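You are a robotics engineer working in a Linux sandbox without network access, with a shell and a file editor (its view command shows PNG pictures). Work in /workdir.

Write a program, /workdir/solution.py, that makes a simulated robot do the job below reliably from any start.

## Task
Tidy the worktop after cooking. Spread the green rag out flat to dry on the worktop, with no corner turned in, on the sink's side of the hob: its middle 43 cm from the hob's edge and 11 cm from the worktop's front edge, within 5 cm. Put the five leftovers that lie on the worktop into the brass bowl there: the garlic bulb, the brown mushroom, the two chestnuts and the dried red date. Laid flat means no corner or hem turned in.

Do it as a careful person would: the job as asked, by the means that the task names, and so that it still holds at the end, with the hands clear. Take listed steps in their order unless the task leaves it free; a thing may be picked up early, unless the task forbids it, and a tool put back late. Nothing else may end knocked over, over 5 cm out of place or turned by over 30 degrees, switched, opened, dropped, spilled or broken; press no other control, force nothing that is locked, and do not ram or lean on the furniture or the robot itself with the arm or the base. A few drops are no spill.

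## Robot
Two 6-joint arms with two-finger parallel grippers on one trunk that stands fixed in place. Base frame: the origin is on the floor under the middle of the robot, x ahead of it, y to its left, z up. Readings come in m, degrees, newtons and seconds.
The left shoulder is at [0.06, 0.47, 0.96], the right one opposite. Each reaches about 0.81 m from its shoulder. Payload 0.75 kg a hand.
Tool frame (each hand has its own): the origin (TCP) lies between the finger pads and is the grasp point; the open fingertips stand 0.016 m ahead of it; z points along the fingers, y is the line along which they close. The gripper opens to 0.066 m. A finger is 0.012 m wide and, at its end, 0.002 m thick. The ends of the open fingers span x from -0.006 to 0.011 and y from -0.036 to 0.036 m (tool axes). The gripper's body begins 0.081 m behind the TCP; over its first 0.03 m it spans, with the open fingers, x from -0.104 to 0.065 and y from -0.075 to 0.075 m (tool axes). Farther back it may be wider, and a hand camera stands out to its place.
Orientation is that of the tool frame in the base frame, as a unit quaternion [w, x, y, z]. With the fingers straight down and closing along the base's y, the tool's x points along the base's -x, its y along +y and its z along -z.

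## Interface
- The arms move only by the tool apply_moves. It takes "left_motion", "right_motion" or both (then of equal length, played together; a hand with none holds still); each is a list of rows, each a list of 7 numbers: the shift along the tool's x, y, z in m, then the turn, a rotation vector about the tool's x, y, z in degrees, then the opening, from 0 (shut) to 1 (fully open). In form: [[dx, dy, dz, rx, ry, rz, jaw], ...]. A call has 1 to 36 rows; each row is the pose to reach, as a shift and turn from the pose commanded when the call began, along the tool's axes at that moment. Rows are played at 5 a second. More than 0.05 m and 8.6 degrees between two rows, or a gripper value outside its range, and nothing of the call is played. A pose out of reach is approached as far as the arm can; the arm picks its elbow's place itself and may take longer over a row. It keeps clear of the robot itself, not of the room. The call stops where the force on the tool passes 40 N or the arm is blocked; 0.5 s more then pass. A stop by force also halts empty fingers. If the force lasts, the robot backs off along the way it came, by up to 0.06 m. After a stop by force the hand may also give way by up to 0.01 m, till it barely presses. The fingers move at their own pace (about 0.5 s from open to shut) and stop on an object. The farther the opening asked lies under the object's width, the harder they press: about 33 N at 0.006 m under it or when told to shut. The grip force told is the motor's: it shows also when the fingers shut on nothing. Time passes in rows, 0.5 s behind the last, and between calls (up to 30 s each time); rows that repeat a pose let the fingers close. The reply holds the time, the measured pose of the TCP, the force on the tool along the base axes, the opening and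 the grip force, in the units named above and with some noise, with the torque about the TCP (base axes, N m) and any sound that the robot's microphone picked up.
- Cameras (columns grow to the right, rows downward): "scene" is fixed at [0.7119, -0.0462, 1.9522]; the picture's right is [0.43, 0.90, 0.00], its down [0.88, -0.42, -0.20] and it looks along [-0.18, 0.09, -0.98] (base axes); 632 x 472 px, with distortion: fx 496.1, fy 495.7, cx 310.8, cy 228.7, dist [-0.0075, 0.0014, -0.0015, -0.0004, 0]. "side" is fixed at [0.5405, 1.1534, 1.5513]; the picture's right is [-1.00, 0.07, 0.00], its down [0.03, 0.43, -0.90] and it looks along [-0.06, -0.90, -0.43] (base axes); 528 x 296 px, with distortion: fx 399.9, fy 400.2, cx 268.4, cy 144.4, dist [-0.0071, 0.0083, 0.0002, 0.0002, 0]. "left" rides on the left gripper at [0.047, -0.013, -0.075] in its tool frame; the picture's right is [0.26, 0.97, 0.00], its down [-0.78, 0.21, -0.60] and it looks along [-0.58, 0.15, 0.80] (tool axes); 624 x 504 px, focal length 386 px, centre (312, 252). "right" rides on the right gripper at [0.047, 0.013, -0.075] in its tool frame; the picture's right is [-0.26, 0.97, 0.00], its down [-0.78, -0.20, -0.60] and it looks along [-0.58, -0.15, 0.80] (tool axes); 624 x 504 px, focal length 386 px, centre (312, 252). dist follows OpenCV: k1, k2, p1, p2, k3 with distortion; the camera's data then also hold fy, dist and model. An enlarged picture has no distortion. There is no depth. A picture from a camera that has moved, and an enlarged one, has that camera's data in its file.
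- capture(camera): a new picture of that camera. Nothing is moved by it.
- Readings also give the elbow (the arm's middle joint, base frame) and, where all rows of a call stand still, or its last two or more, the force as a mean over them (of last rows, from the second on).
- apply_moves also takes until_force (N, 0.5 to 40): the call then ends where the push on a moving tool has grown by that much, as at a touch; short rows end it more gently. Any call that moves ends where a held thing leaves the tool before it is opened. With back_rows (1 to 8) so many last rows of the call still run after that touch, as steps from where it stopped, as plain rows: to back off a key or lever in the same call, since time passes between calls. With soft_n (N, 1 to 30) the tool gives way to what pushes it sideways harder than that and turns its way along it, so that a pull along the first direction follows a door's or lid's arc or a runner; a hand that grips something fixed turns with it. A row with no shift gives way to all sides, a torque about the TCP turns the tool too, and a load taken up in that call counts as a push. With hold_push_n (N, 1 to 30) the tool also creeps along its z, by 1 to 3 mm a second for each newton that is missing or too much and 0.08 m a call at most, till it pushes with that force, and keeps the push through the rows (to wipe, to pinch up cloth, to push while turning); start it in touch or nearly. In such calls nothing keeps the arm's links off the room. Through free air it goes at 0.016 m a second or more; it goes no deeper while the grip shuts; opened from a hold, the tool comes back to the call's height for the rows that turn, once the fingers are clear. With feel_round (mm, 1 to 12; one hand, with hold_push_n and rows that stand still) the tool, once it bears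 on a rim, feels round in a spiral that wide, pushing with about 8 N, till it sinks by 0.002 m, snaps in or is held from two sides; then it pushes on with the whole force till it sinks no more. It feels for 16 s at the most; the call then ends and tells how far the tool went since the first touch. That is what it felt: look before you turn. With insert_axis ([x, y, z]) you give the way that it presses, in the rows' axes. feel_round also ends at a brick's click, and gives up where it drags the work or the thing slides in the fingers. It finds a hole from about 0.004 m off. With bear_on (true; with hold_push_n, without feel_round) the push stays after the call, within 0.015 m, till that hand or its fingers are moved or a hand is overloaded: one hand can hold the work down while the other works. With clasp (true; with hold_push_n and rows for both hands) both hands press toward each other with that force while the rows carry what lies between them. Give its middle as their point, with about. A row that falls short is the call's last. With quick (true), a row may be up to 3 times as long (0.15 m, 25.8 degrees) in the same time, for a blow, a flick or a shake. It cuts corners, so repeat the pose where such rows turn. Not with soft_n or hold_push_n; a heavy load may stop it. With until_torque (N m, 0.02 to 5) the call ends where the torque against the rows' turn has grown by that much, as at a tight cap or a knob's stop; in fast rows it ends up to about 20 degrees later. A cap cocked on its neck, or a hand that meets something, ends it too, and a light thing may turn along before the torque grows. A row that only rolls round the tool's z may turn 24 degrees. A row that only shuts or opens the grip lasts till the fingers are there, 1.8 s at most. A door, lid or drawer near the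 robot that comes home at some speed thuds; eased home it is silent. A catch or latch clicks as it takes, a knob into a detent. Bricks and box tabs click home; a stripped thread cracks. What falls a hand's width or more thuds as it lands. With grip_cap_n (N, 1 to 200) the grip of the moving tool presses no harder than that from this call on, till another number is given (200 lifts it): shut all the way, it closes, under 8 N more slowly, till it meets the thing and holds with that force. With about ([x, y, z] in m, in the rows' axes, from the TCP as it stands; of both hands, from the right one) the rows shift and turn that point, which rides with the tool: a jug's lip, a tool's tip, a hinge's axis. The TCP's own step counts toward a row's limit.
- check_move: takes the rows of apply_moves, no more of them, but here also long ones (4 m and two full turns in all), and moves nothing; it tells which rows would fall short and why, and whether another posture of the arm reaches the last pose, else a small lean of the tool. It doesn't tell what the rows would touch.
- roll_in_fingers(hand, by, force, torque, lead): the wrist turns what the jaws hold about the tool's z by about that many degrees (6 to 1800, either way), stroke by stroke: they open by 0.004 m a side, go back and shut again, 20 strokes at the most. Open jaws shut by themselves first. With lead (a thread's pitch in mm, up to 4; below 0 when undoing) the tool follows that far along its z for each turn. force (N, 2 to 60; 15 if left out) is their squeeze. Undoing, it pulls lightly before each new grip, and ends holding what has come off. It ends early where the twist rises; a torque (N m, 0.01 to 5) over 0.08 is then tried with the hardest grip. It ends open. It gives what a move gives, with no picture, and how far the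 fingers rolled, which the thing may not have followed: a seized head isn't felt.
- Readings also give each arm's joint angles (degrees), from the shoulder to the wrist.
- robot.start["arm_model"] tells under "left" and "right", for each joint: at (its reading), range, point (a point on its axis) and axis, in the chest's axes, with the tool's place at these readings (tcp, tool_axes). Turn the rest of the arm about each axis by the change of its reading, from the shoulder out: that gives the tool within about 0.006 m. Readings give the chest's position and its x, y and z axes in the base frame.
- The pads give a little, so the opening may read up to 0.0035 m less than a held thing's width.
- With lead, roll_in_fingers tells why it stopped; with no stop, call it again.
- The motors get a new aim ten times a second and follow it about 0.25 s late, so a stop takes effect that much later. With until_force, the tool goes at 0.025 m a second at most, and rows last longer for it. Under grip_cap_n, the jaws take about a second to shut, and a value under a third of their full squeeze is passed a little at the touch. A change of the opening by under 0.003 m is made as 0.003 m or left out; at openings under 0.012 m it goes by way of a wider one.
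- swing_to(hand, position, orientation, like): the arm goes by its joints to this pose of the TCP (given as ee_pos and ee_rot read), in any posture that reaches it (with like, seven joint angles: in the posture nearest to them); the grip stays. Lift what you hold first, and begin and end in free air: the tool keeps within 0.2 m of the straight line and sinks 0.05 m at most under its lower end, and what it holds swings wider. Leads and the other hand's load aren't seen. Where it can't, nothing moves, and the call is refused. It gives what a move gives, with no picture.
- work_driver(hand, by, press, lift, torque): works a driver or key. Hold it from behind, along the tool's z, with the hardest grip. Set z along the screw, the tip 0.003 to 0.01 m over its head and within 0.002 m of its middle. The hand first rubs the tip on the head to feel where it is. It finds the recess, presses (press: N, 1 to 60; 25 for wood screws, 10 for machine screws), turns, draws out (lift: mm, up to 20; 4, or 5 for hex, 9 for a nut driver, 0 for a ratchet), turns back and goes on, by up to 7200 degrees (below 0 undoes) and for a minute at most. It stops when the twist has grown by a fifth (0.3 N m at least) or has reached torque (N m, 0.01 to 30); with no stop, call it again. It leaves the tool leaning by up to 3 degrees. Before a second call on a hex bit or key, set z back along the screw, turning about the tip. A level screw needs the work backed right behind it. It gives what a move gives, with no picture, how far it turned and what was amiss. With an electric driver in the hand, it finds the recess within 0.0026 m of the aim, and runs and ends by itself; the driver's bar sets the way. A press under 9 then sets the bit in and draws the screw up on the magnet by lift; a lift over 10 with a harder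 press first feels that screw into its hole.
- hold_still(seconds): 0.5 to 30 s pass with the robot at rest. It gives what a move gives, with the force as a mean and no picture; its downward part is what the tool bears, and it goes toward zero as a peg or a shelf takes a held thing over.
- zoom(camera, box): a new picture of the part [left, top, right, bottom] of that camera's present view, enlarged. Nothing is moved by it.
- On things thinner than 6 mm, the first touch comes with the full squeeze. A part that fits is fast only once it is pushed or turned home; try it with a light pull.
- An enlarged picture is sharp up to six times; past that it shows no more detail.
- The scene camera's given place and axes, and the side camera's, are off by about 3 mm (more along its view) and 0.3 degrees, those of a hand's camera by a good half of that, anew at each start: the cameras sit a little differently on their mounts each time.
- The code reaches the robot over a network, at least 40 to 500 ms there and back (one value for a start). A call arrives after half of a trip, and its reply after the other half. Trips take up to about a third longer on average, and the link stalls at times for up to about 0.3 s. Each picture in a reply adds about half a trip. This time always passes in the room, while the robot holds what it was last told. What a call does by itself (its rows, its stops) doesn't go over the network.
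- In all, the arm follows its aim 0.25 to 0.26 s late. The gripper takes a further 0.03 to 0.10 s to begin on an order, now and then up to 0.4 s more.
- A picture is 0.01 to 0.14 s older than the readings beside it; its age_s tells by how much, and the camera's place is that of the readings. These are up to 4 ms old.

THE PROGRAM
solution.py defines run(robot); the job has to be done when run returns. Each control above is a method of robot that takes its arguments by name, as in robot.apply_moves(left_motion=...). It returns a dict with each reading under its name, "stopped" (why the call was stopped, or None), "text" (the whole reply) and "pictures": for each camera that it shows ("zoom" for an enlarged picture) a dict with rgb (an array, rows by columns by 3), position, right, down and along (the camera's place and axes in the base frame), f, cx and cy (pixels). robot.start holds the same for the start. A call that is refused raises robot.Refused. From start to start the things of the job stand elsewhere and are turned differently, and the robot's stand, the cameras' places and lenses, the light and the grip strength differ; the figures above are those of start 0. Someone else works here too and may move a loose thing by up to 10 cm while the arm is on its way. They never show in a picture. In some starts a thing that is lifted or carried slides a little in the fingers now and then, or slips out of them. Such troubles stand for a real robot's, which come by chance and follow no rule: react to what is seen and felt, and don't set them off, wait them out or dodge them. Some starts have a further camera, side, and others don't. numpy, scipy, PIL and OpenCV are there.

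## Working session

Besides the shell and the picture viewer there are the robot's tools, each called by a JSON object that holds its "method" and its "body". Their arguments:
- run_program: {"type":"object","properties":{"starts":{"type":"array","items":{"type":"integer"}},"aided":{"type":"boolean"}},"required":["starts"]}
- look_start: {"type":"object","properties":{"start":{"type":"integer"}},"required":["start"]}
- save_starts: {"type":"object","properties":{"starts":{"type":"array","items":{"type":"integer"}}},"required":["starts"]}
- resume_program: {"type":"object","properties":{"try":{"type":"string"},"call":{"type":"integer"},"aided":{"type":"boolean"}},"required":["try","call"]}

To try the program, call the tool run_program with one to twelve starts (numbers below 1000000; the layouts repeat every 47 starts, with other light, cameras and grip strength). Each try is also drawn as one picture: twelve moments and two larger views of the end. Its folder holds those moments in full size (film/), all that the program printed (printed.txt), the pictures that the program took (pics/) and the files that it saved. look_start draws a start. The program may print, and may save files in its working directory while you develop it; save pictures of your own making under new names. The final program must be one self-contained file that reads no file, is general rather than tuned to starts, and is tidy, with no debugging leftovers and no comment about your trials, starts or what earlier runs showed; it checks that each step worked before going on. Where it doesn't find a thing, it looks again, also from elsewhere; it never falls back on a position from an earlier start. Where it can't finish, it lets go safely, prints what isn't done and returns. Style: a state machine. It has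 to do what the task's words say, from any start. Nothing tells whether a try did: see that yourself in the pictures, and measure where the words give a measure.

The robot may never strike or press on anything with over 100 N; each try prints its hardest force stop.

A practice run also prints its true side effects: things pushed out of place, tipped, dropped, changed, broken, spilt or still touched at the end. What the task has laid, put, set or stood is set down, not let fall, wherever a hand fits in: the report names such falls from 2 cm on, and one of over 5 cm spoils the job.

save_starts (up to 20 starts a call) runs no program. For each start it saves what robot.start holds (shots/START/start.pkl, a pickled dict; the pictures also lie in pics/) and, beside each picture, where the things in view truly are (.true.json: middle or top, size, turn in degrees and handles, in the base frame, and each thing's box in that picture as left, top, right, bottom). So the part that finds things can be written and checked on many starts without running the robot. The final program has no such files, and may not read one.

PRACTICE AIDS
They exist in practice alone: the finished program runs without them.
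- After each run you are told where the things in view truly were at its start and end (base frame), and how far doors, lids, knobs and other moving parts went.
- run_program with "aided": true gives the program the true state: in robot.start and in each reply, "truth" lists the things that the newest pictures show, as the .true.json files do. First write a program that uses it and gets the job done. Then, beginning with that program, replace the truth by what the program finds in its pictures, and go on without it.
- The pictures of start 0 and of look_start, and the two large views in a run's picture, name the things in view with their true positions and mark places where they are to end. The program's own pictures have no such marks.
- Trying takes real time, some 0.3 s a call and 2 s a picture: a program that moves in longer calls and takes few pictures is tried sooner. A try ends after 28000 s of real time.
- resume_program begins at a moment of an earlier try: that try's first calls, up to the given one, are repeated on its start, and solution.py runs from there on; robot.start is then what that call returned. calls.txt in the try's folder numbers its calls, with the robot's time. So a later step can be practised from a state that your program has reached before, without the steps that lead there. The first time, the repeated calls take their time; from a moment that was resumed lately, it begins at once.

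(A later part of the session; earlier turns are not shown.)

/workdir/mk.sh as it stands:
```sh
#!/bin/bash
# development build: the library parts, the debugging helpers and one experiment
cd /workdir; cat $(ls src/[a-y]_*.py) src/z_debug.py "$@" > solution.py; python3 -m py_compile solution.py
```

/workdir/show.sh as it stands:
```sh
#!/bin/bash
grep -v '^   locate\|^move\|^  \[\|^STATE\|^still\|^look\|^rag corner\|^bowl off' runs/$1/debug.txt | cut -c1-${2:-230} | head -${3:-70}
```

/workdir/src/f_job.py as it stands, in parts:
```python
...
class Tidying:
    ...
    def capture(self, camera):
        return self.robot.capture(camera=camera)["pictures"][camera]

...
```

{"method": "run_program", "body": {"starts": [613,616,619,622,625,628,631,634,637,640,643,646]}}

```text
start 613: the program ran to its end; ended at 195 s after 136 calls; force stops 0; side effects: none; picture: runs/054_start613/film.png
truly, at the start (base frame, m): green rag middle [0.56, 0.199, 0.881], its own corners [[0.495, 0.259, 0.881], [0.528, 0.116, 0.881], [0.625, 0.14, 0.881], [0.591, 0.281, 0.881]], 100% lying open; worktop top [0.64, -0.2, 0.88], turned -90.0 degrees; dried jujube middle [0.485, -0.375, 0.888], turned -90.0 degrees; brass bowl middle [0.515, -0.214, 0.908], turned -90.0 degrees; garlic bulb middle [0.585, -0.322, 0.898], turned 3.0 degrees; shiitake mushroom middle [0.641, -0.094, 0.897], turned -73.0 degrees; chestnut middle [0.485, -0.025, 0.89], turned -90.0 degrees; chestnut middle [0.485, 0.03, 0.89], turned -90.0 degrees
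truly, at the end (base frame, m): green rag middle [0.584, -0.012, 0.881], its own corners [[0.533, 0.062, 0.881], [0.535, -0.087, 0.881], [0.634, -0.084, 0.881], [0.632, 0.062, 0.881]], 100% lying open; worktop top [0.64, -0.2, 0.88], turned -90.0 degrees; dried jujube middle [0.529, -0.197, 0.892], turned -124.0 degrees; brass bowl middle [0.515, -0.214, 0.908], turned -90.0 degrees; garlic bulb middle [0.531, -0.225, 0.911], turned 80.0 degrees; shiitake mushroom middle [0.503, -0.199, 0.91], turned 5.0 degrees; chestnut middle [0.505, -0.227, 0.894], turned -46.0 degrees; chestnut middle [0.488, -0.216, 0.906], turned -77.0 degrees
truly, parts that move: top kitchen drawer slides from 0 (shut) to 400 (open) mm: 0 at the start, 0 to 0 on the way, 0 at the end; middle kitchen drawer slides from 0 (shut) to 400 (open) mm: 0 at the start, 0 to 0 on the way, 0 at the end; tap lever turns from 0 (shut) to 55 (open) degrees: 0 at the start, 0 to 0 on the way, 0 at the end
The rag is laid out and the leftovers are in the bowl.

start 616: the program ran to its end; ended at 283 s after 176 calls; force stops 0; side effects: none; picture: runs/054_start616/film.png
truly, at the start (base frame, m): green rag middle [0.56, 0.299, 0.881], its own corners [[0.495, 0.359, 0.881], [0.528, 0.216, 0.881], [0.625, 0.24, 0.881], [0.591, 0.381, 0.881]], 100% lying open; worktop top [0.64, -0.1, 0.88], turned -90.0 degrees; dried jujube middle [0.485, -0.275, 0.888], turned -90.0 degrees; brass bowl middle [0.515, -0.114, 0.908], turned -90.0 degrees; garlic bulb middle [0.594, -0.235, 0.898], turned -138.0 degrees; shiitake mushroom middle [0.518, 0.016, 0.897], turned -2.0 degrees; chestnut middle [0.485, 0.075, 0.89], turned -90.0 degrees; chestnut middle [0.485, 0.13, 0.89],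 turned -90.0 degrees
truly, at the end (base frame, m): green rag middle [0.587, 0.087, 0.881], its own corners [[0.537, 0.161, 0.881], [0.538, 0.013, 0.881], [0.637, 0.013, 0.881], [0.635, 0.161, 0.881]], 100% lying open; worktop top [0.64, -0.1, 0.88], turned -90.0 degrees; dried jujube middle [0.526, -0.096, 0.892], turned -113.0 degrees; brass bowl middle [0.515, -0.114, 0.908], turned -90.0 degrees; garlic bulb middle [0.493, -0.126, 0.927], turned -102.0 degrees; shiitake mushroom middle [0.531, -0.097, 0.919], turned 40.0 degrees; chestnut middle [0.502, -0.13, 0.895], turned -71.0 degrees; chestnut middle [0.515, -0.114, 0.896], turned -65.0 degrees
truly, parts that move: top kitchen drawer slides from 0 (shut) to 400 (open) mm: 0 at the start, 0 to 0 on the way, 0 at the end; tap lever turns from 0 (shut) to 55 (open) degrees: 0 at the start, 0 to 0 on the way, 0 at the end
Stopped in carry: stopped in row 7 (right hand): the held thing left the tool; the commanded pose is now the measured one
The rag is laid out and the leftovers are in the bowl.

start 619: the program ran to its end; ended at 257 s after 139 calls; force stops 0; side effects: none; picture: runs/054_start619/film.png
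truly, at the start (base frame, m): green rag middle [0.56, 0.299, 0.881], its own corners [[0.495, 0.359, 0.881], [0.528, 0.216, 0.881], [0.625, 0.24, 0.881], [0.591, 0.381, 0.881]], 100% lying open; worktop top [0.64, -0.1, 0.88], turned -90.0 degrees; dried jujube middle [0.485, -0.275, 0.888], turned -90.0 degrees; brass bowl middle [0.515, -0.114, 0.908], turned -90.0 degrees; garlic bulb middle [0.57, -0.231, 0.898], turned -177.0 degrees; shiitake mushroom middle [0.618, 0.031, 0.897], turned 33.0 degrees; chestnut middle [0.485, 0.075, 0.89], turned -90.0 degrees; chestnut middle [0.485, 0.13, 0.89], turned -90.0 degrees
truly, at the end (base frame, m): green rag middle [0.584, 0.089, 0.881], its own corners [[0.532, 0.161, 0.881], [0.537, 0.013, 0.881], [0.636, 0.017, 0.881], [0.63, 0.163, 0.881]], 100% lying open; worktop top [0.64, -0.1, 0.88], turned -90.0 degrees; dried jujube middle [0.499, -0.122, 0.893], turned -46.0 degrees; brass bowl middle [0.515, -0.114, 0.908], turned -90.0 degrees; garlic bulb middle [0.529, -0.127, 0.91], turned 152.0 degrees; shiitake mushroom middle [0.499, -0.099, 0.915], turned 42.0 degrees; chestnut middle [0.524, -0.102, 0.894], turned -87.0 degrees; chestnut middle [0.537, -0.093, 0.906], turned -109.0 degrees
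truly, parts that move: top kitchen drawer slides from 0 (shut) to 400 (open) mm: 0 at the start, 0 to 0 on the way, 0 at the end; middle kitchen drawer slides from 0 (shut) to 400 (open) mm: 0 at the start, 0 to 0 on the way, 0 at the end; tap lever turns from 0 (shut) to 55 (open) degrees: 0 at the start, 0 to 0 on the way, 0 at the end
The rag is laid out and the leftovers are in the bowl.

start 622: the program ran to its end; ended at 309 s after 172 calls; force stops 0; side effects: none; picture: runs/054_start622/film.png
truly, at the start (base frame, m): green rag middle [0.56, 0.299, 0.881], its own corners [[0.495, 0.359, 0.881], [0.528, 0.216, 0.881], [0.625, 0.239, 0.881], [0.591, 0.381, 0.881]], 100% lying open; worktop top [0.64, -0.1, 0.88], turned -90.0 degrees; dried jujube middle [0.485, -0.275, 0.888], turned -90.0 degrees; brass bowl middle [0.515, -0.114, 0.908], turned -90.0 degrees; garlic bulb middle [0.587, -0.296, 0.898], turned 123.0 degrees; shiitake mushroom middle [0.585, 0.08, 0.897], turned -160.0 degrees; chestnut middle [0.485, 0.075, 0.89], turned -90.0 degrees; chestnut middle [0.485, 0.13, 0.89], turned -90.0 degrees
truly, at the end (base frame, m): green rag middle [0.575, 0.095, 0.881], its own corners [[0.515, 0.16, 0.881], [0.538, 0.014, 0.881], [0.636, 0.031, 0.881], [0.612, 0.175, 0.881]], 100% lying open; worktop top [0.64, -0.1, 0.88], turned -90.0 degrees; dried jujube middle [0.516, -0.108, 0.892], turned -52.0 degrees; brass bowl middle [0.515, -0.114, 0.908], turned -90.0 degrees; garlic bulb middle [0.498, -0.131, 0.924], turned 72.0 degrees; shiitake mushroom middle [0.53, -0.099, 0.914], turned -136.0 degrees; chestnut middle [0.489, -0.114, 0.898], turned -80.0 degrees; chestnut middle [0.522, -0.133, 0.895],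 turned -114.0 degrees
truly, parts that move: top kitchen drawer slides from 0 (shut) to 400 (open) mm: 0 at the start, 0 to 0 on the way, 0 at the end; tap lever turns from 0 (shut) to 55 (open) degrees: 0 at the start, 0 to 0 on the way, 0 at the end; front ring knob turns from 0 (shut) to 150 (open) degrees: 0 at the start, 0 to 0 on the way, 0 at the end
The date isn't between the fingers.
The rag is laid out and the leftovers are in the bowl.

start 625: the program ran to its end; ended at 214 s after 135 calls; force stops 0; side effects: none; picture: runs/054_start625/film.png
truly, at the start (base frame, m): green rag middle [0.61, 0.249, 0.881], its own corners [[0.545, 0.309, 0.881], [0.578, 0.166, 0.881], [0.675, 0.189, 0.881], [0.641, 0.331, 0.881]], 100% lying open; worktop top [0.69, -0.15, 0.88], turned -90.0 degrees; dried jujube middle [0.535, -0.325, 0.888], turned -90.0 degrees; brass bowl middle [0.565, -0.164, 0.908], turned -90.0 degrees; garlic bulb middle [0.658, -0.333, 0.898], turned 17.0 degrees; shiitake mushroom middle [0.626, 0.003, 0.897], turned 136.0 degrees; chestnut middle [0.535, 0.025, 0.89], turned -90.0 degrees; chestnut middle [0.535, 0.08, 0.89], turned -90.0 degrees
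truly, at the end (base frame, m): green rag middle [0.631, 0.048, 0.881], its own corners [[0.568, 0.11, 0.881], [0.597, -0.035, 0.881], [0.694, -0.014, 0.881], [0.664, 0.129, 0.881]], 100% lying open; worktop top [0.69, -0.15, 0.88], turned -90.0 degrees; brass bowl middle [0.565, -0.164, 0.908], turned -90.0 degrees; garlic bulb middle [0.554, -0.183, 0.918], turned 50.0 degrees; shiitake mushroom middle [0.581, -0.148, 0.917], turned 119.0 degrees; chestnut middle [0.551, -0.17, 0.894], turned -91.0 degrees; chestnut middle [0.553, -0.147, 0.9], turned -156.0 degrees
truly, parts that move: top kitchen drawer slides from 0 (shut) to 400 (open) mm: 0 at the start, 0 to 0 on the way, 0 at the end; tap lever turns from 0 (shut) to 55 (open) degrees: 0 at the start, 0 to 0 on the way, 0 at the end
The rag is laid out and the leftovers are in the bowl.

start 628: the program ran to its end; ended at 219 s after 136 calls; force stops 0; side effects: garlic bulb was let fall 3 cm into its place; picture: runs/054_start628/film.png
truly, at the start (base frame, m): green rag middle [0.56, 0.349, 0.881], its own corners [[0.495, 0.409, 0.881], [0.528, 0.266, 0.881], [0.625, 0.289, 0.881], [0.591, 0.431, 0.881]], 100% lying open; worktop top [0.64, -0.05, 0.88], turned -90.0 degrees; dried jujube middle [0.485, -0.225, 0.888], turned -90.0 degrees; brass bowl middle [0.515, -0.064, 0.908], turned -90.0 degrees; garlic bulb middle [0.564, -0.233, 0.898], turned -87.0 degrees; shiitake mushroom middle [0.559, 0.049, 0.897], turned -51.0 degrees; chestnut middle [0.485, 0.125, 0.89], turned -90.0 degrees; chestnut middle [0.485, 0.18, 0.89], turned -90.0 degrees
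truly, at the end (base frame, m): green rag middle [0.571, 0.136, 0.881], its own corners [[0.505, 0.195, 0.881], [0.542, 0.051, 0.881], [0.637, 0.077, 0.881], [0.601, 0.218, 0.881]], 100% lying open; worktop top [0.64, -0.05, 0.88], turned -90.0 degrees; dried jujube middle [0.502, -0.046, 0.892], turned -57.0 degrees; brass bowl middle [0.515, -0.064, 0.908], turned -90.0 degrees; garlic bulb middle [0.525, -0.044, 0.913], turned -109.0 degrees; shiitake mushroom middle [0.518, -0.087, 0.921], turned -58.0 degrees; chestnut middle [0.501, -0.073, 0.894], turned -76.0 degrees; chestnut middle [0.533, -0.068, 0.894], turned -62.0 degrees
truly, parts that move: top kitchen drawer slides from 0 (shut) to 400 (open) mm: 0 at the start, 0 to 0 on the way, 0 at the end; tap lever turns from 0 (shut) to 55 (open) degrees: 0 at the start, 0 to 0 on the way, 0 at the end
The rag is laid out and the leftovers are in the bowl.

start 631: the program ran to its end; ended at 201 s after 136 calls; force stops 0; side effects: none; picture: runs/054_start631/film.png
truly, at the start (base frame, m): green rag middle [0.56, 0.299, 0.881], its own corners [[0.495, 0.359, 0.881], [0.528, 0.216, 0.881], [0.625, 0.24, 0.881], [0.591, 0.381, 0.881]], 100% lying open; worktop top [0.64, -0.1, 0.88], turned -90.0 degrees; dried jujube middle [0.485, -0.275, 0.888], turned -90.0 degrees; brass bowl middle [0.515, -0.114, 0.908], turned -90.0 degrees; garlic bulb middle [0.55, -0.277, 0.898], turned -102.0 degrees; shiitake mushroom middle [0.605, 0.076, 0.897], turned -132.0 degrees; chestnut middle [0.485, 0.075, 0.89], turned -90.0 degrees; chestnut middle [0.485, 0.13, 0.89], turned -90.0 degrees
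truly, at the end (base frame, m): green rag middle [0.584, 0.088, 0.881], its own corners [[0.533, 0.161, 0.881], [0.535, 0.013, 0.881], [0.634, 0.016, 0.881], [0.631, 0.162, 0.881]], 100% lying open; worktop top [0.64, -0.1, 0.88], turned -90.0 degrees; brass bowl middle [0.515, -0.114, 0.908], turned -90.0 degrees; garlic bulb middle [0.494, -0.127, 0.923], turned -100.0 degrees; shiitake mushroom middle [0.52, -0.094, 0.915], turned -94.0 degrees; chestnut middle [0.491, -0.115, 0.894], turned -70.0 degrees; chestnut middle [0.519, -0.134, 0.896], turned -125.0 degrees
truly, parts that move: top kitchen drawer slides from 0 (shut) to 400 (open) mm: 0 at the start, 0 to 0 on the way, 0 at the end; tap lever turns from 0 (shut) to 55 (open) degrees: 0 at the start, 0 to 0 on the way, 0 at the end
The rag is laid out and the leftovers are in the bowl.

start 634: the program ran to its end; ended at 294 s after 169 calls; force stops 0; side effects: none; picture: runs/054_start634/film.png
truly, at the start (base frame, m): green rag middle [0.56, 0.299, 0.881], its own corners [[0.495, 0.359, 0.881], [0.528, 0.216, 0.881], [0.625, 0.24, 0.881], [0.591, 0.381, 0.881]], 100% lying open; worktop top [0.64, -0.1, 0.88], turned -90.0 degrees; dried jujube middle [0.485, -0.275, 0.888], turned -90.0 degrees; brass bowl middle [0.515, -0.114, 0.908], turned -90.0 degrees; garlic bulb middle [0.637, -0.165, 0.898], turned 72.0 degrees; shiitake mushroom middle [0.561, 0.021, 0.897], turned 119.0 degrees; chestnut middle [0.485, 0.075, 0.89], turned -90.0 degrees; chestnut middle [0.485, 0.13, 0.89], turned -90.0 degrees
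truly, at the end (base frame, m): green rag middle [0.586, 0.093, 0.881], its own corners [[0.535, 0.166, 0.881], [0.537, 0.019, 0.881], [0.635, 0.02, 0.881], [0.634, 0.167, 0.881]], 100% lying open; worktop top [0.64, -0.1, 0.88], turned -90.0 degrees; dried jujube middle [0.495, -0.113, 0.892], turned -16.0 degrees; brass bowl middle [0.515, -0.114, 0.908], turned -90.0 degrees; garlic bulb middle [0.492, -0.117, 0.919], turned 3.0 degrees; shiitake mushroom middle [0.532, -0.1, 0.918], turned 159.0 degrees; chestnut middle [0.528, -0.113, 0.894], turned -100.0 degrees; chestnut middle [0.507, -0.094, 0.899], turned -172.0 degrees
truly, parts that move: top kitchen drawer slides from 0 (shut) to 400 (open) mm: 0 at the start, 0 to 0 on the way, 0 at the end; tap lever turns from 0 (shut) to 55 (open) degrees: 0 at the start, 0 to 0 on the way, 0 at the end
The date isn't between the fingers.
The rag is laid out and the leftovers are in the bowl.

start 637: the program ran to its end; ended at 388 s after 191 calls; force stops 0; side effects: garlic bulb was let fall 4 cm into its place; picture: runs/054_start637/film.png
truly, at the start (base frame, m): green rag middle [0.61, 0.299, 0.881], its own corners [[0.545, 0.359, 0.881], [0.578, 0.216, 0.881], [0.675, 0.239, 0.881], [0.641, 0.381, 0.881]], 100% lying open; worktop top [0.69, -0.1, 0.88], turned -90.0 degrees; dried jujube middle [0.535, -0.275, 0.888], turned -90.0 degrees; brass bowl middle [0.565, -0.114, 0.908], turned -90.0 degrees; garlic bulb middle [0.615, -0.273, 0.898], turned -164.0 degrees; shiitake mushroom middle [0.612, 0.077, 0.897], turned 89.0 degrees; chestnut middle [0.535, 0.075, 0.89], turned -90.0 degrees; chestnut middle [0.535, 0.13, 0.89], turned -90.0 degrees
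truly, at the end (base frame, m): green rag middle [0.625, 0.09, 0.881], its own corners [[0.554, 0.144, 0.881], [0.602, 0.004, 0.881], [0.695, 0.036, 0.881], [0.647, 0.176, 0.881]], 100% lying open; worktop top [0.69, -0.1, 0.88], turned -90.0 degrees; dried jujube middle [0.567, -0.104, 0.892], turned -80.0 degrees; brass bowl middle [0.565, -0.114, 0.908], turned -90.0 degrees; garlic bulb middle [0.543, -0.118, 0.904], turned 76.0 degrees; shiitake mushroom middle [0.587, -0.115, 0.916], turned 110.0 degrees; chestnut middle [0.574, -0.126, 0.894], turned -48.0 degrees; chestnut middle [0.565, -0.086, 0.903], turned -47.0 degrees
truly, parts that move: top kitchen drawer slides from 0 (shut) to 400 (open) mm: 0 at the start, 0 to 0 on the way, 0 at the end
The rag is laid out and the leftovers are in the bowl.

start 640: the program ran to its end; ended at 224 s after 139 calls; force stops 0; side effects: none; picture: runs/054_start640/film.png
truly, at the start (base frame, m): green rag middle [0.61, 0.249, 0.881], its own corners [[0.545, 0.309, 0.881], [0.578, 0.166, 0.881], [0.675, 0.19, 0.881], [0.641, 0.331, 0.881]], 100% lying open; worktop top [0.69, -0.15, 0.88], turned -90.0 degrees; dried jujube middle [0.535, -0.325, 0.888], turned -90.0 degrees; brass bowl middle [0.565, -0.164, 0.908], turned -90.0 degrees; garlic bulb middle [0.613, -0.267, 0.898], turned -176.0 degrees; shiitake mushroom middle [0.602, -0.027, 0.897], turned 39.0 degrees; chestnut middle [0.535, 0.025, 0.89], turned -90.0 degrees; chestnut middle [0.535, 0.08, 0.89], turned -90.0 degrees
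truly, at the end (base frame, m): green rag middle [0.628, 0.049, 0.881], its own corners [[0.561, 0.108, 0.881], [0.599, -0.036, 0.881], [0.694, -0.009, 0.881], [0.657, 0.132, 0.881]], 100% lying open; worktop top [0.69, -0.15, 0.88], turned -90.0 degrees; brass bowl middle [0.565, -0.164, 0.908], turned -90.0 degrees; garlic bulb middle [0.545, -0.177, 0.921], turned 137.0 degrees; shiitake mushroom middle [0.587, -0.164, 0.916], turned 42.0 degrees; chestnut middle [0.554, -0.175, 0.894], turned -84.0 degrees; chestnut middle [0.557, -0.148, 0.897], turned -116.0 degrees
truly, parts that move: top kitchen drawer slides from 0 (shut) to 400 (open) mm: 0 at the start, 0 to 0 on the way, 0 at the end; tap lever turns from 0 (shut) to 55 (open) degrees: 0 at the start, 0 to 0 on the way, 0 at the end
The rag is laid out and the leftovers are in the bowl.

start 643: the program ran to its end; ended at 223 s after 149 calls; force stops 0; side effects: none; picture: runs/054_start643/film.png
truly, at the start (base frame, m): green rag middle [0.56, 0.199, 0.881], its own corners [[0.495, 0.259, 0.881], [0.528, 0.116, 0.881], [0.625, 0.14, 0.881], [0.591, 0.281, 0.881]], 100% lying open; worktop top [0.64, -0.2, 0.88], turned -90.0 degrees; dried jujube middle [0.485, -0.375, 0.888], turned -90.0 degrees; brass bowl middle [0.515, -0.214, 0.908], turned -90.0 degrees; garlic bulb middle [0.629, -0.275, 0.898], turned 20.0 degrees; shiitake mushroom middle [0.584, -0.041, 0.897], turned 65.0 degrees; chestnut middle [0.485, -0.025, 0.89], turned -90.0 degrees; chestnut middle [0.485, 0.03, 0.89], turned -90.0 degrees
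truly, at the end (base frame, m): green rag middle [0.582, -0.004, 0.881], its own corners [[0.531, 0.068, 0.881], [0.534, -0.08, 0.881], [0.632, -0.076, 0.881], [0.629, 0.069, 0.881]], 100% lying open; worktop top [0.64, -0.2, 0.88], turned -90.0 degrees; dried jujube middle [0.499, -0.202, 0.892], turned -48.0 degrees; brass bowl middle [0.515, -0.214, 0.908], turned -90.0 degrees; garlic bulb middle [0.5, -0.19, 0.919], turned 125.0 degrees; shiitake mushroom middle [0.53, -0.229, 0.915], turned 46.0 degrees; chestnut middle [0.508, -0.229, 0.894], turned -166.0 degrees; chestnut middle [0.529, -0.204, 0.894], turned -141.0 degrees
truly, parts that move: top kitchen drawer slides from 0 (shut) to 400 (open) mm: 0 at the start, 0 to 0 on the way, 0 at the end; tap lever turns from 0 (shut) to 55 (open) degrees: 0 at the start, 0 to 0 on the way, 0 at the end
The rag is laid out and the leftovers are in the bowl.

start 646: the program ran to its end; ended at 232 s after 147 calls; force stops 0; side effects: chestnut was let fall 2 cm into its place; picture: runs/054_start646/film.png
truly, at the start (base frame, m): green rag middle [0.56, 0.299, 0.881], its own corners [[0.495, 0.359, 0.881], [0.528, 0.216, 0.881], [0.625, 0.24, 0.881], [0.591, 0.381, 0.881]], 100% lying open; worktop top [0.64, -0.1, 0.88], turned -90.0 degrees; dried jujube middle [0.485, -0.275, 0.888], turned -90.0 degrees; brass bowl middle [0.515, -0.114, 0.908], turned -90.0 degrees; garlic bulb middle [0.525, -0.219, 0.898], turned -79.0 degrees; shiitake mushroom middle [0.553, 0.096, 0.897], turned -30.0 degrees; chestnut middle [0.485, 0.075, 0.89], turned -90.0 degrees; chestnut middle [0.485, 0.13, 0.89], turned -90.0 degrees
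truly, at the end (base frame, m): green rag middle [0.587, 0.087, 0.881], its own corners [[0.534, 0.159, 0.881], [0.539, 0.012, 0.881], [0.638, 0.016, 0.881], [0.633, 0.161, 0.881]], 100% lying open; worktop top [0.64, -0.1, 0.88], turned -90.0 degrees; dried jujube middle [0.495, -0.109, 0.892], turned -37.0 degrees; brass bowl middle [0.515, -0.114, 0.908], turned -90.0 degrees; garlic bulb middle [0.499, -0.129, 0.917], turned -100.0 degrees; shiitake mushroom middle [0.516, -0.092, 0.916], turned 10.0 degrees; chestnut middle [0.532, -0.114, 0.894], turned -172.0 degrees; chestnut middle [0.528, -0.139, 0.896], turned 173.0 degrees
truly, parts that move: top kitchen drawer slides from 0 (shut) to 400 (open) mm: 0 at the start, 0 to 0 on the way, 0 at the end; tap lever turns from 0 (shut) to 55 (open) degrees: 0 at the start, 0 to 0 on the way, 0 at the end
The mushroom isn't where it was.
The rag is laid out and the leftovers are in the bowl.
```

```bash
cd /workdir && for s in 622 634; do echo == $s; grep -A14 'PLAN date' runs/054_start$s/debug.txt | grep -v '^   locate\|^  \[\|^bowl off' | cut -c1-150 | head -11; grep SURVEY runs/054_start$s/debug.txt | grep -o "('date[^)]*)" | uniq; done; echo; grep -h 'PLAN garlic.*bowl' runs/05[24]*/debug.txt | grep -o 'tilt.*' ; ./show.sh 054_start637 220 200 | tail -22
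```

```text
== 622
PLAN date right bowl at [ 0.488 -0.274  0.896] yaw 1 tilt 0 width 0.021 open 0.045 cost 1.1 2.9 release [ 0.514 -0.113  0.908] tilt 16.0
move right 11 t 73.5 miss mm [ 0.5 -0.1  0.6] ways [-1  1 -1  1 -1  1] travel [-24.1  34.2 -23.1   2.8 -15.3   2.5] excess [ 0.07  0.13 -0.11 -0.05  0
look right [ 0.4883 -0.2677  0.9697] surprise mm [-0.1  6.7  2.8] deg [0.1 0.  0.1]
still there date 60 hidden 0 absent 0
move right 8 t 77.1 miss mm [-1.5 -0.8 -0.5] ways [-1  1  1  1 -1 -1] travel [ -0.8   2.4   8.4   0.2 -10.2  -1.2] excess [ 0.13  0.24 -0.35 -0.3   0.
move right 4 t 78.7 miss mm [ 0.1 -0.4  0.9] ways [-1  1  1 -1 -1  1] travel [ 0.   0.9  1.1 -0.2 -2.5  0.6] excess [ 0.11  0.44 -0.52  0.02  0.37  0.
settle miss [ 0.1 -0.4  0.8] 1
grip right 0.0 t 83.5 jaw 0.0 1.6
STATE recover
grip right 0.012 t 85.0 jaw 0.0119 0.1
--
('date', 0.484, -0.274)
('date', 0.484, -0.275)
('date', 0.535, -0.3)
== 634
PLAN date right bowl at [ 0.492 -0.271  0.896] yaw 1 tilt 0 width 0.021 open 0.045 cost 1.2 3.1 release [ 0.519 -0.109  0.908] tilt 16.0
move right 12 t 74.0 miss mm [0.1 0.1 2. ] ways [-1  1 -1 -1  1  1] travel [-24.   38.5 -28.4  -2.4  -7.5  -0.2] excess [ 0.04  0.08  0.25 -0.01 -0.26
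look right [ 0.4896 -0.2729  0.967 ] surprise mm [-2.5 -1.8 -1.4] deg [-0.  -0.  -0.1]
still there date 60 hidden 0 absent 0
move right 8 t 77.2 miss mm [-0.5  0.4 -0. ] ways [ 1  1  1 -1 -1  1] travel [ 0.1  3.4  5.9  0.1 -9.   0.6] excess [ 0.02  0.04  0.03 -0.23 -0.1  -0.
move right 4 t 78.7 miss mm [0.  0.9 2.2] ways [ 1  1  1 -1 -1 -1] travel [ 0.2  0.8  1.1 -0.3 -2.  -0.3] excess [-0.15  0.12  0.31 -0.04 -0.43  0.08]
settle miss [0.  0.9 2.2] 1
grip right 0.0 t 83.8 jaw 0.0 3.3
STATE recover
grip right 0.012 t 85.2 jaw 0.0117 0.1
--
('date', 0.488, -0.271)
('date', 0.537, -0.235)

tilt 28 width 0.05 open 0.066 cost 1.4 6.1 release [ 0.499 -0.124  0.937] tilt 8.0
tilt 0 width 0.047 open 0.066 cost 0.6 3.8 release [ 0.512 -0.218  0.936] tilt 0.0
tilt 12 width 0.048 open 0.066 cost 0.5 4.0 release [ 0.498 -0.122  0.932] tilt 8.0
tilt 16 width 0.049 open 0.066 cost 1.1 5.5 release [ 0.535 -0.105  0.94 ] tilt 24.0
tilt 4 width 0.047 open 0.066 cost 0.5 4.6 release [ 0.496 -0.126  0.937] tilt 8.0
tilt 24 width 0.05 open 0.066 cost 1.1 5.3 release [ 0.546 -0.173  0.939] tilt 16.0
tilt 8 width 0.047 open 0.066 cost 0.3 5.2 release [ 0.527 -0.042  0.939] tilt 32.0
tilt 0 width 0.048 open 0.066 cost 0.2 4.0 release [ 0.499 -0.118  0.939] tilt 16.0
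tilt 40 width 0.055 open 0.066 cost 3.4 8.4 release [ 0.5   -0.108  0.939] tilt 16.0
tilt 16 width 0.049 open 0.066 cost 0.6 5.3 release [ 0.555 -0.116  0.938] tilt 16.0
tilt 24 width 0.052 open 0.066 cost 1.7 6.2 release [ 0.552 -0.174  0.939] tilt 16.0
tilt 16 width 0.052 open 0.066 cost 1.8 5.5 release [ 0.505 -0.2    0.94 ] tilt 16.0
tilt 12 width 0.048 open 0.066 cost 0.7 4.2 release [ 0.506 -0.108  0.938] tilt 8.0
SURVEY 7 rag (array([0.1  , 0.431]), array([0.1  , 0.148], dtype=float32)) bowl [ 0.568 -0.105] [('mushroom', 0.551, 0.019), ('chestnut', 0.54, 0.105), ('garlic', 0.62, -0.262)] in: []
  options chestnut [('l', True, 1.3, 62.2), ('r', True, 8.1, 12.3), ('l', False, 1.4, 86.9), ('r', False, 8.1, 16.7)]
PLAN chestnut right bowl at [0.537 0.105 0.897] yaw 44 tilt 54 width 0.03 open 0.042 cost 8.1 12.3 release [ 0.574 -0.082  0.925] tilt 40.0
settle miss [ 0.3 -1.2  1.6] 2
grip right 0.0 t 285.1 jaw 0.0288 6.9
settle miss [-0.7  0.3  0.5] 1
grip right 0.041800000000000004 t 297.5 jaw 0.0418 0.1
SURVEY 8 rag (array([0.1  , 0.431]), array([0.1  , 0.149], dtype=float32)) bowl [ 0.568 -0.106] [('mushroom', 0.551, 0.019), ('garlic', 0.62, -0.262)] in: []
  options mushroom [('l', True, 2.2, 61.5), ('r', True, 4.0, 9.1), ('l', False, 2.2, 16.0), ('r', False, 4.6, 13.1)]
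PLAN mushroom right bowl at [0.547 0.019 0.9  ] yaw 15 tilt 50 width 0.052 open 0.066 cost 4.0 9.1 release [ 0.584 -0.094  0.93 ] tilt 32.0
settle miss [-0.1  1.3  3.7] 2
grip right 0.0 t 326.6 jaw 0.0477 7.3
settle miss [2.4 1.4 4.1] 2
grip right 0.060700000000000004 t 341.5 jaw 0.0608 0.1
SURVEY 9 rag (array([0.1  , 0.431]), array([0.1  , 0.148], dtype=float32)) bowl [ 0.568 -0.106] [('garlic', 0.62, -0.262)] in: ['mushroom']
  options garlic [None, ('r', True, 0.6, 5.3)]
PLAN garlic right bowl at [ 0.622 -0.26   0.899] yaw 56 tilt 16 width 0.049 open 0.066 cost 0.6 5.3 release [ 0.555 -0.116  0.938] tilt 16.0
settle miss [-0.1  0.6  0.7] 1
grip right 0.0 t 366.0 jaw 0.0477 8.0
settle miss [-0.1 -0.1  3. ] 1
grip right 0.060700000000000004 t 378.2 jaw 0.0605 0.0
SURVEY 10 rag (array([0.1  , 0.431]), array([0.1  , 0.148], dtype=float32)) bowl [ 0.568 -0.106] [] in: ['mushroom', 'garlic']
```

```bash
cd /workdir && cat > t_bowls.py <<'E'
# the bowl before and after the last things went in
import cv2,numpy as np,glob,sys,re,ast
rows=[]
for d in sys.argv[2:]:
    L=[l for l in open(f'runs/{d}/debug.txt') if l.startswith('SURVEY')]
    fs=sorted(glob.glob(f'runs/{d}/survey*.jpg'))[-int(sys.argv[1]):]
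    ims=[]
    for f in fs:
        im=cv2.imread(f); h=cv2.cvtColor(im,cv2.COLOR_BGR2HSV)
        m=((h[...,0]>14)&(h[...,0]<28)&(h[...,1]>150)).astype(np.uint8); m[255:]=0
        k=cv2.getStructuringElement(cv2.MORPH_ELLIPSE,(125,125)).astype(np.float32)
        sc=cv2.filter2D(m.astype(np.float32),-1,k); y,x=np.unravel_index(sc.argmax(),sc.shape)
        c=cv2.getRectSubPix(im,(150,150),(float(x),float(y))); ims.append(cv2.resize(c,None,fx=1.7,fy=1.7,interpolation=cv2.INTER_CUBIC))
    col=np.vstack(ims); cv2.putText(col,d[-3:],(3,18),0,.6,(0,0,255),2); rows.append(col)
cv2.imwrite('v/bowls.png',np.hstack(rows))
E
python3 t_bowls.py 3 054_start637 054_start628 054_start613 054_start619 054_start616 054_start640
```

```text
(no output)
```

View /workdir/v/bowls.png

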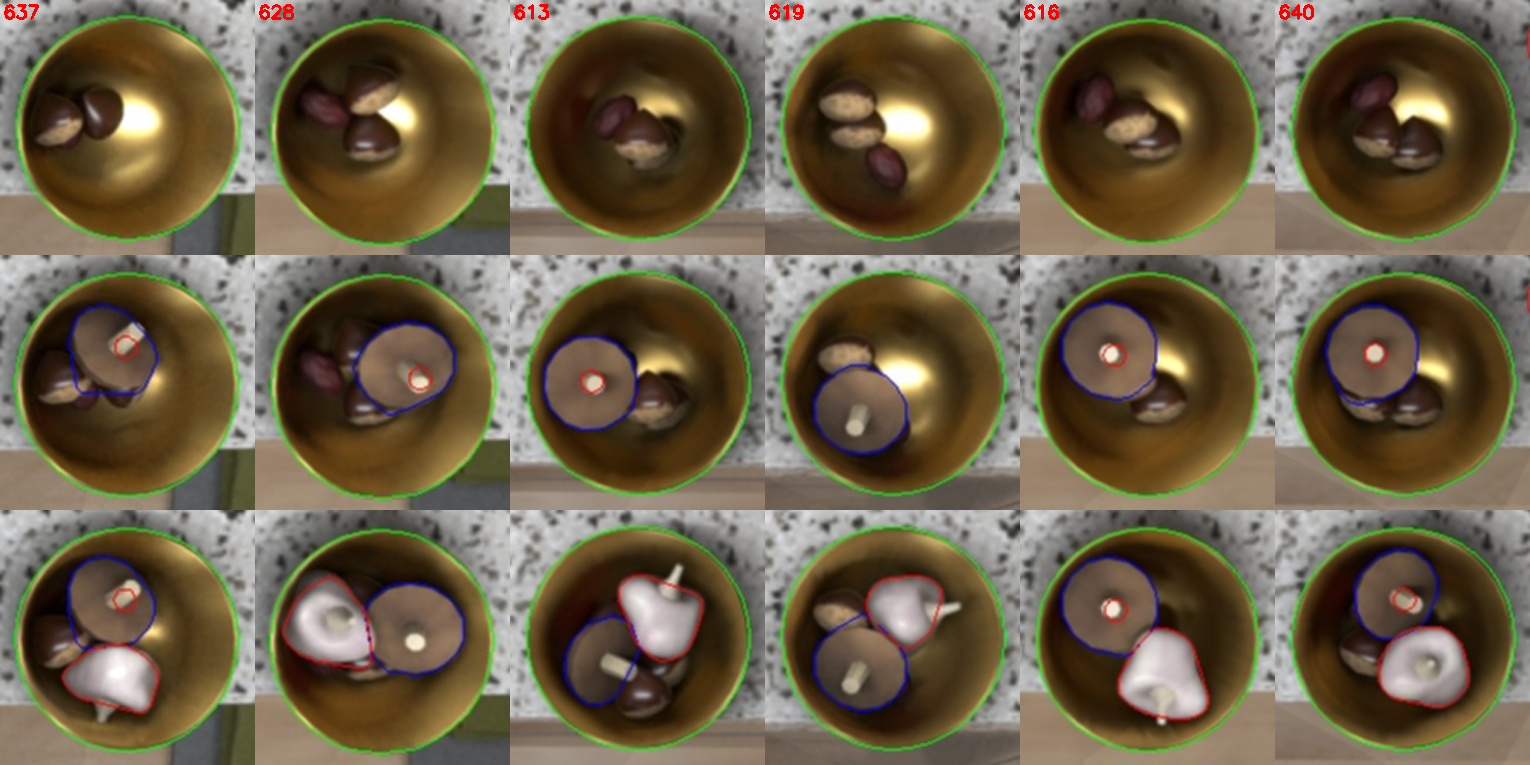

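```bash
cd /workdir && cp solution.py v/debug_cur.py; awk '$2>73 && $2<86' runs/054_start622/calls.txt; awk '$2>73 && $2<86' runs/054_start634/calls.txt; cat > solution.py <<'E'
def run(robot):
    r=robot.capture(camera="right"); robot.capture(camera="scene")
E
```

```text
42 73.5 s apply_moves
43 73.7 s capture
44 74.4 s capture
45 77.1 s apply_moves
46 78.7 s apply_moves
47 83.5 s apply_moves
48 85.0 s apply_moves
41 74.0 s apply_moves
42 74.2 s capture
43 74.7 s capture
44 77.2 s apply_moves
45 78.7 s apply_moves
46 83.8 s apply_moves
47 85.2 s apply_moves
```

{"method": "resume_program", "body": {"try": "054_start622", "call": 46}}

```text
start 622: the program ran to its end; ended at 80 s after 2 calls; force stops 0; side effects: none; picture: runs/055_start622/film.png
truly, at the start (base frame, m): green rag middle [0.56, 0.299, 0.881], its own corners [[0.495, 0.359, 0.881], [0.528, 0.216, 0.881], [0.625, 0.239, 0.881], [0.591, 0.381, 0.881]], 100% lying open; worktop top [0.64, -0.1, 0.88], turned -90.0 degrees; dried jujube middle [0.485, -0.275, 0.888], turned -90.0 degrees; brass bowl middle [0.515, -0.114, 0.908], turned -90.0 degrees; garlic bulb middle [0.587, -0.296, 0.898], turned 123.0 degrees; shiitake mushroom middle [0.585, 0.08, 0.897], turned -160.0 degrees; chestnut middle [0.485, 0.075, 0.89], turned -90.0 degrees; chestnut middle [0.485, 0.13, 0.89], turned -90.0 degrees
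truly, at the end (base frame, m): green rag middle [0.575, 0.095, 0.881], its own corners [[0.515, 0.16, 0.881], [0.538, 0.014, 0.881], [0.636, 0.031, 0.881], [0.612, 0.175, 0.881]], 100% lying open; worktop top [0.64, -0.1, 0.88], turned -90.0 degrees; dried jujube middle [0.536, -0.301, 0.888], turned -89.0 degrees; brass bowl middle [0.515, -0.114, 0.908], turned -90.0 degrees; garlic bulb middle [0.587, -0.296, 0.898], turned 123.0 degrees; shiitake mushroom middle [0.506, -0.01, 0.897], turned -164.0 degrees; chestnut middle [0.485, 0.075, 0.89], turned -90.0 degrees; chestnut middle [0.485, 0.13, 0.89], turned -90.0 degrees; pressure cooker middle [0.655, -0.535, 1.0], turned -125.0 degrees; pressure cooker lid middle [0.655, -0.535, 1.099], turned -125.0 degrees; top kitchen drawer middle [0.679, -0.026, 0.655], slid to 0.0 (shut 0.0, open 0.4); wooden pot board middle [0.9, -0.2, 0.887], turned -87.0 degrees; black soup pot middle [0.9, -0.2, 0.941], turned -110.0 degrees; black soup pot lid middle [0.9, -0.2, 1.014], turned -90.0 degrees
truly, parts that move: top kitchen drawer slides from 0 (shut) to 400 (open) mm: 0 at the start, 0 to 0 on the way, 0 at the end; tap lever turns from 0 (shut) to 55 (open) degrees: 0 at the start, 0 to 0 on the way, 0 at the end
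```

{"method": "resume_program", "body": {"try": "054_start634", "call": 45}}

```text
start 634: the program ran to its end; ended at 79 s after 2 calls; force stops 0; side effects: none; picture: runs/056_start634/film.png
truly, at the start (base frame, m): green rag middle [0.56, 0.299, 0.881], its own corners [[0.495, 0.359, 0.881], [0.528, 0.216, 0.881], [0.625, 0.24, 0.881], [0.591, 0.381, 0.881]], 100% lying open; worktop top [0.64, -0.1, 0.88], turned -90.0 degrees; dried jujube middle [0.485, -0.275, 0.888], turned -90.0 degrees; brass bowl middle [0.515, -0.114, 0.908], turned -90.0 degrees; garlic bulb middle [0.637, -0.165, 0.898], turned 72.0 degrees; shiitake mushroom middle [0.561, 0.021, 0.897], turned 119.0 degrees; chestnut middle [0.485, 0.075, 0.89], turned -90.0 degrees; chestnut middle [0.485, 0.13, 0.89], turned -90.0 degrees
truly, at the end (base frame, m): green rag middle [0.586, 0.093, 0.881], its own corners [[0.535, 0.166, 0.881], [0.537, 0.019, 0.881], [0.635, 0.02, 0.881], [0.634, 0.167, 0.881]], 100% lying open; worktop top [0.64, -0.1, 0.88], turned -90.0 degrees; dried jujube middle [0.535, -0.239, 0.888], turned -94.0 degrees; brass bowl middle [0.515, -0.114, 0.908], turned -90.0 degrees; garlic bulb middle [0.637, -0.165, 0.898], turned 72.0 degrees; shiitake mushroom middle [0.497, 0.01, 0.897], turned 120.0 degrees; chestnut middle [0.485, 0.075, 0.89], turned -90.0 degrees; chestnut middle [0.485, 0.13, 0.89], turned -90.0 degrees; pressure cooker middle [0.655, -0.535, 1.0], turned -125.0 degrees; pressure cooker lid middle [0.655, -0.535, 1.099], turned -125.0 degrees; top kitchen drawer middle [0.679, -0.026, 0.655], slid to 0.0 (shut 0.0, open 0.4); wooden pot board middle [0.9, -0.2, 0.887], turned -87.0 degrees; black soup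 pot middle [0.9, -0.2, 0.941], turned -110.0 degrees; black soup pot lid middle [0.9, -0.2, 1.014], turned -90.0 degrees
truly, parts that move: top kitchen drawer slides from 0 (shut) to 400 (open) mm: 0 at the start, 0 to 0 on the way, 0 at the end; tap lever turns from 0 (shut) to 55 (open) degrees: 0 at the start, 0 to 0 on the way, 0 at the end
```

```bash
cd /workdir && ./mk.sh && cmp solution.py v/debug_cur.py
```

```text
(no output)
```

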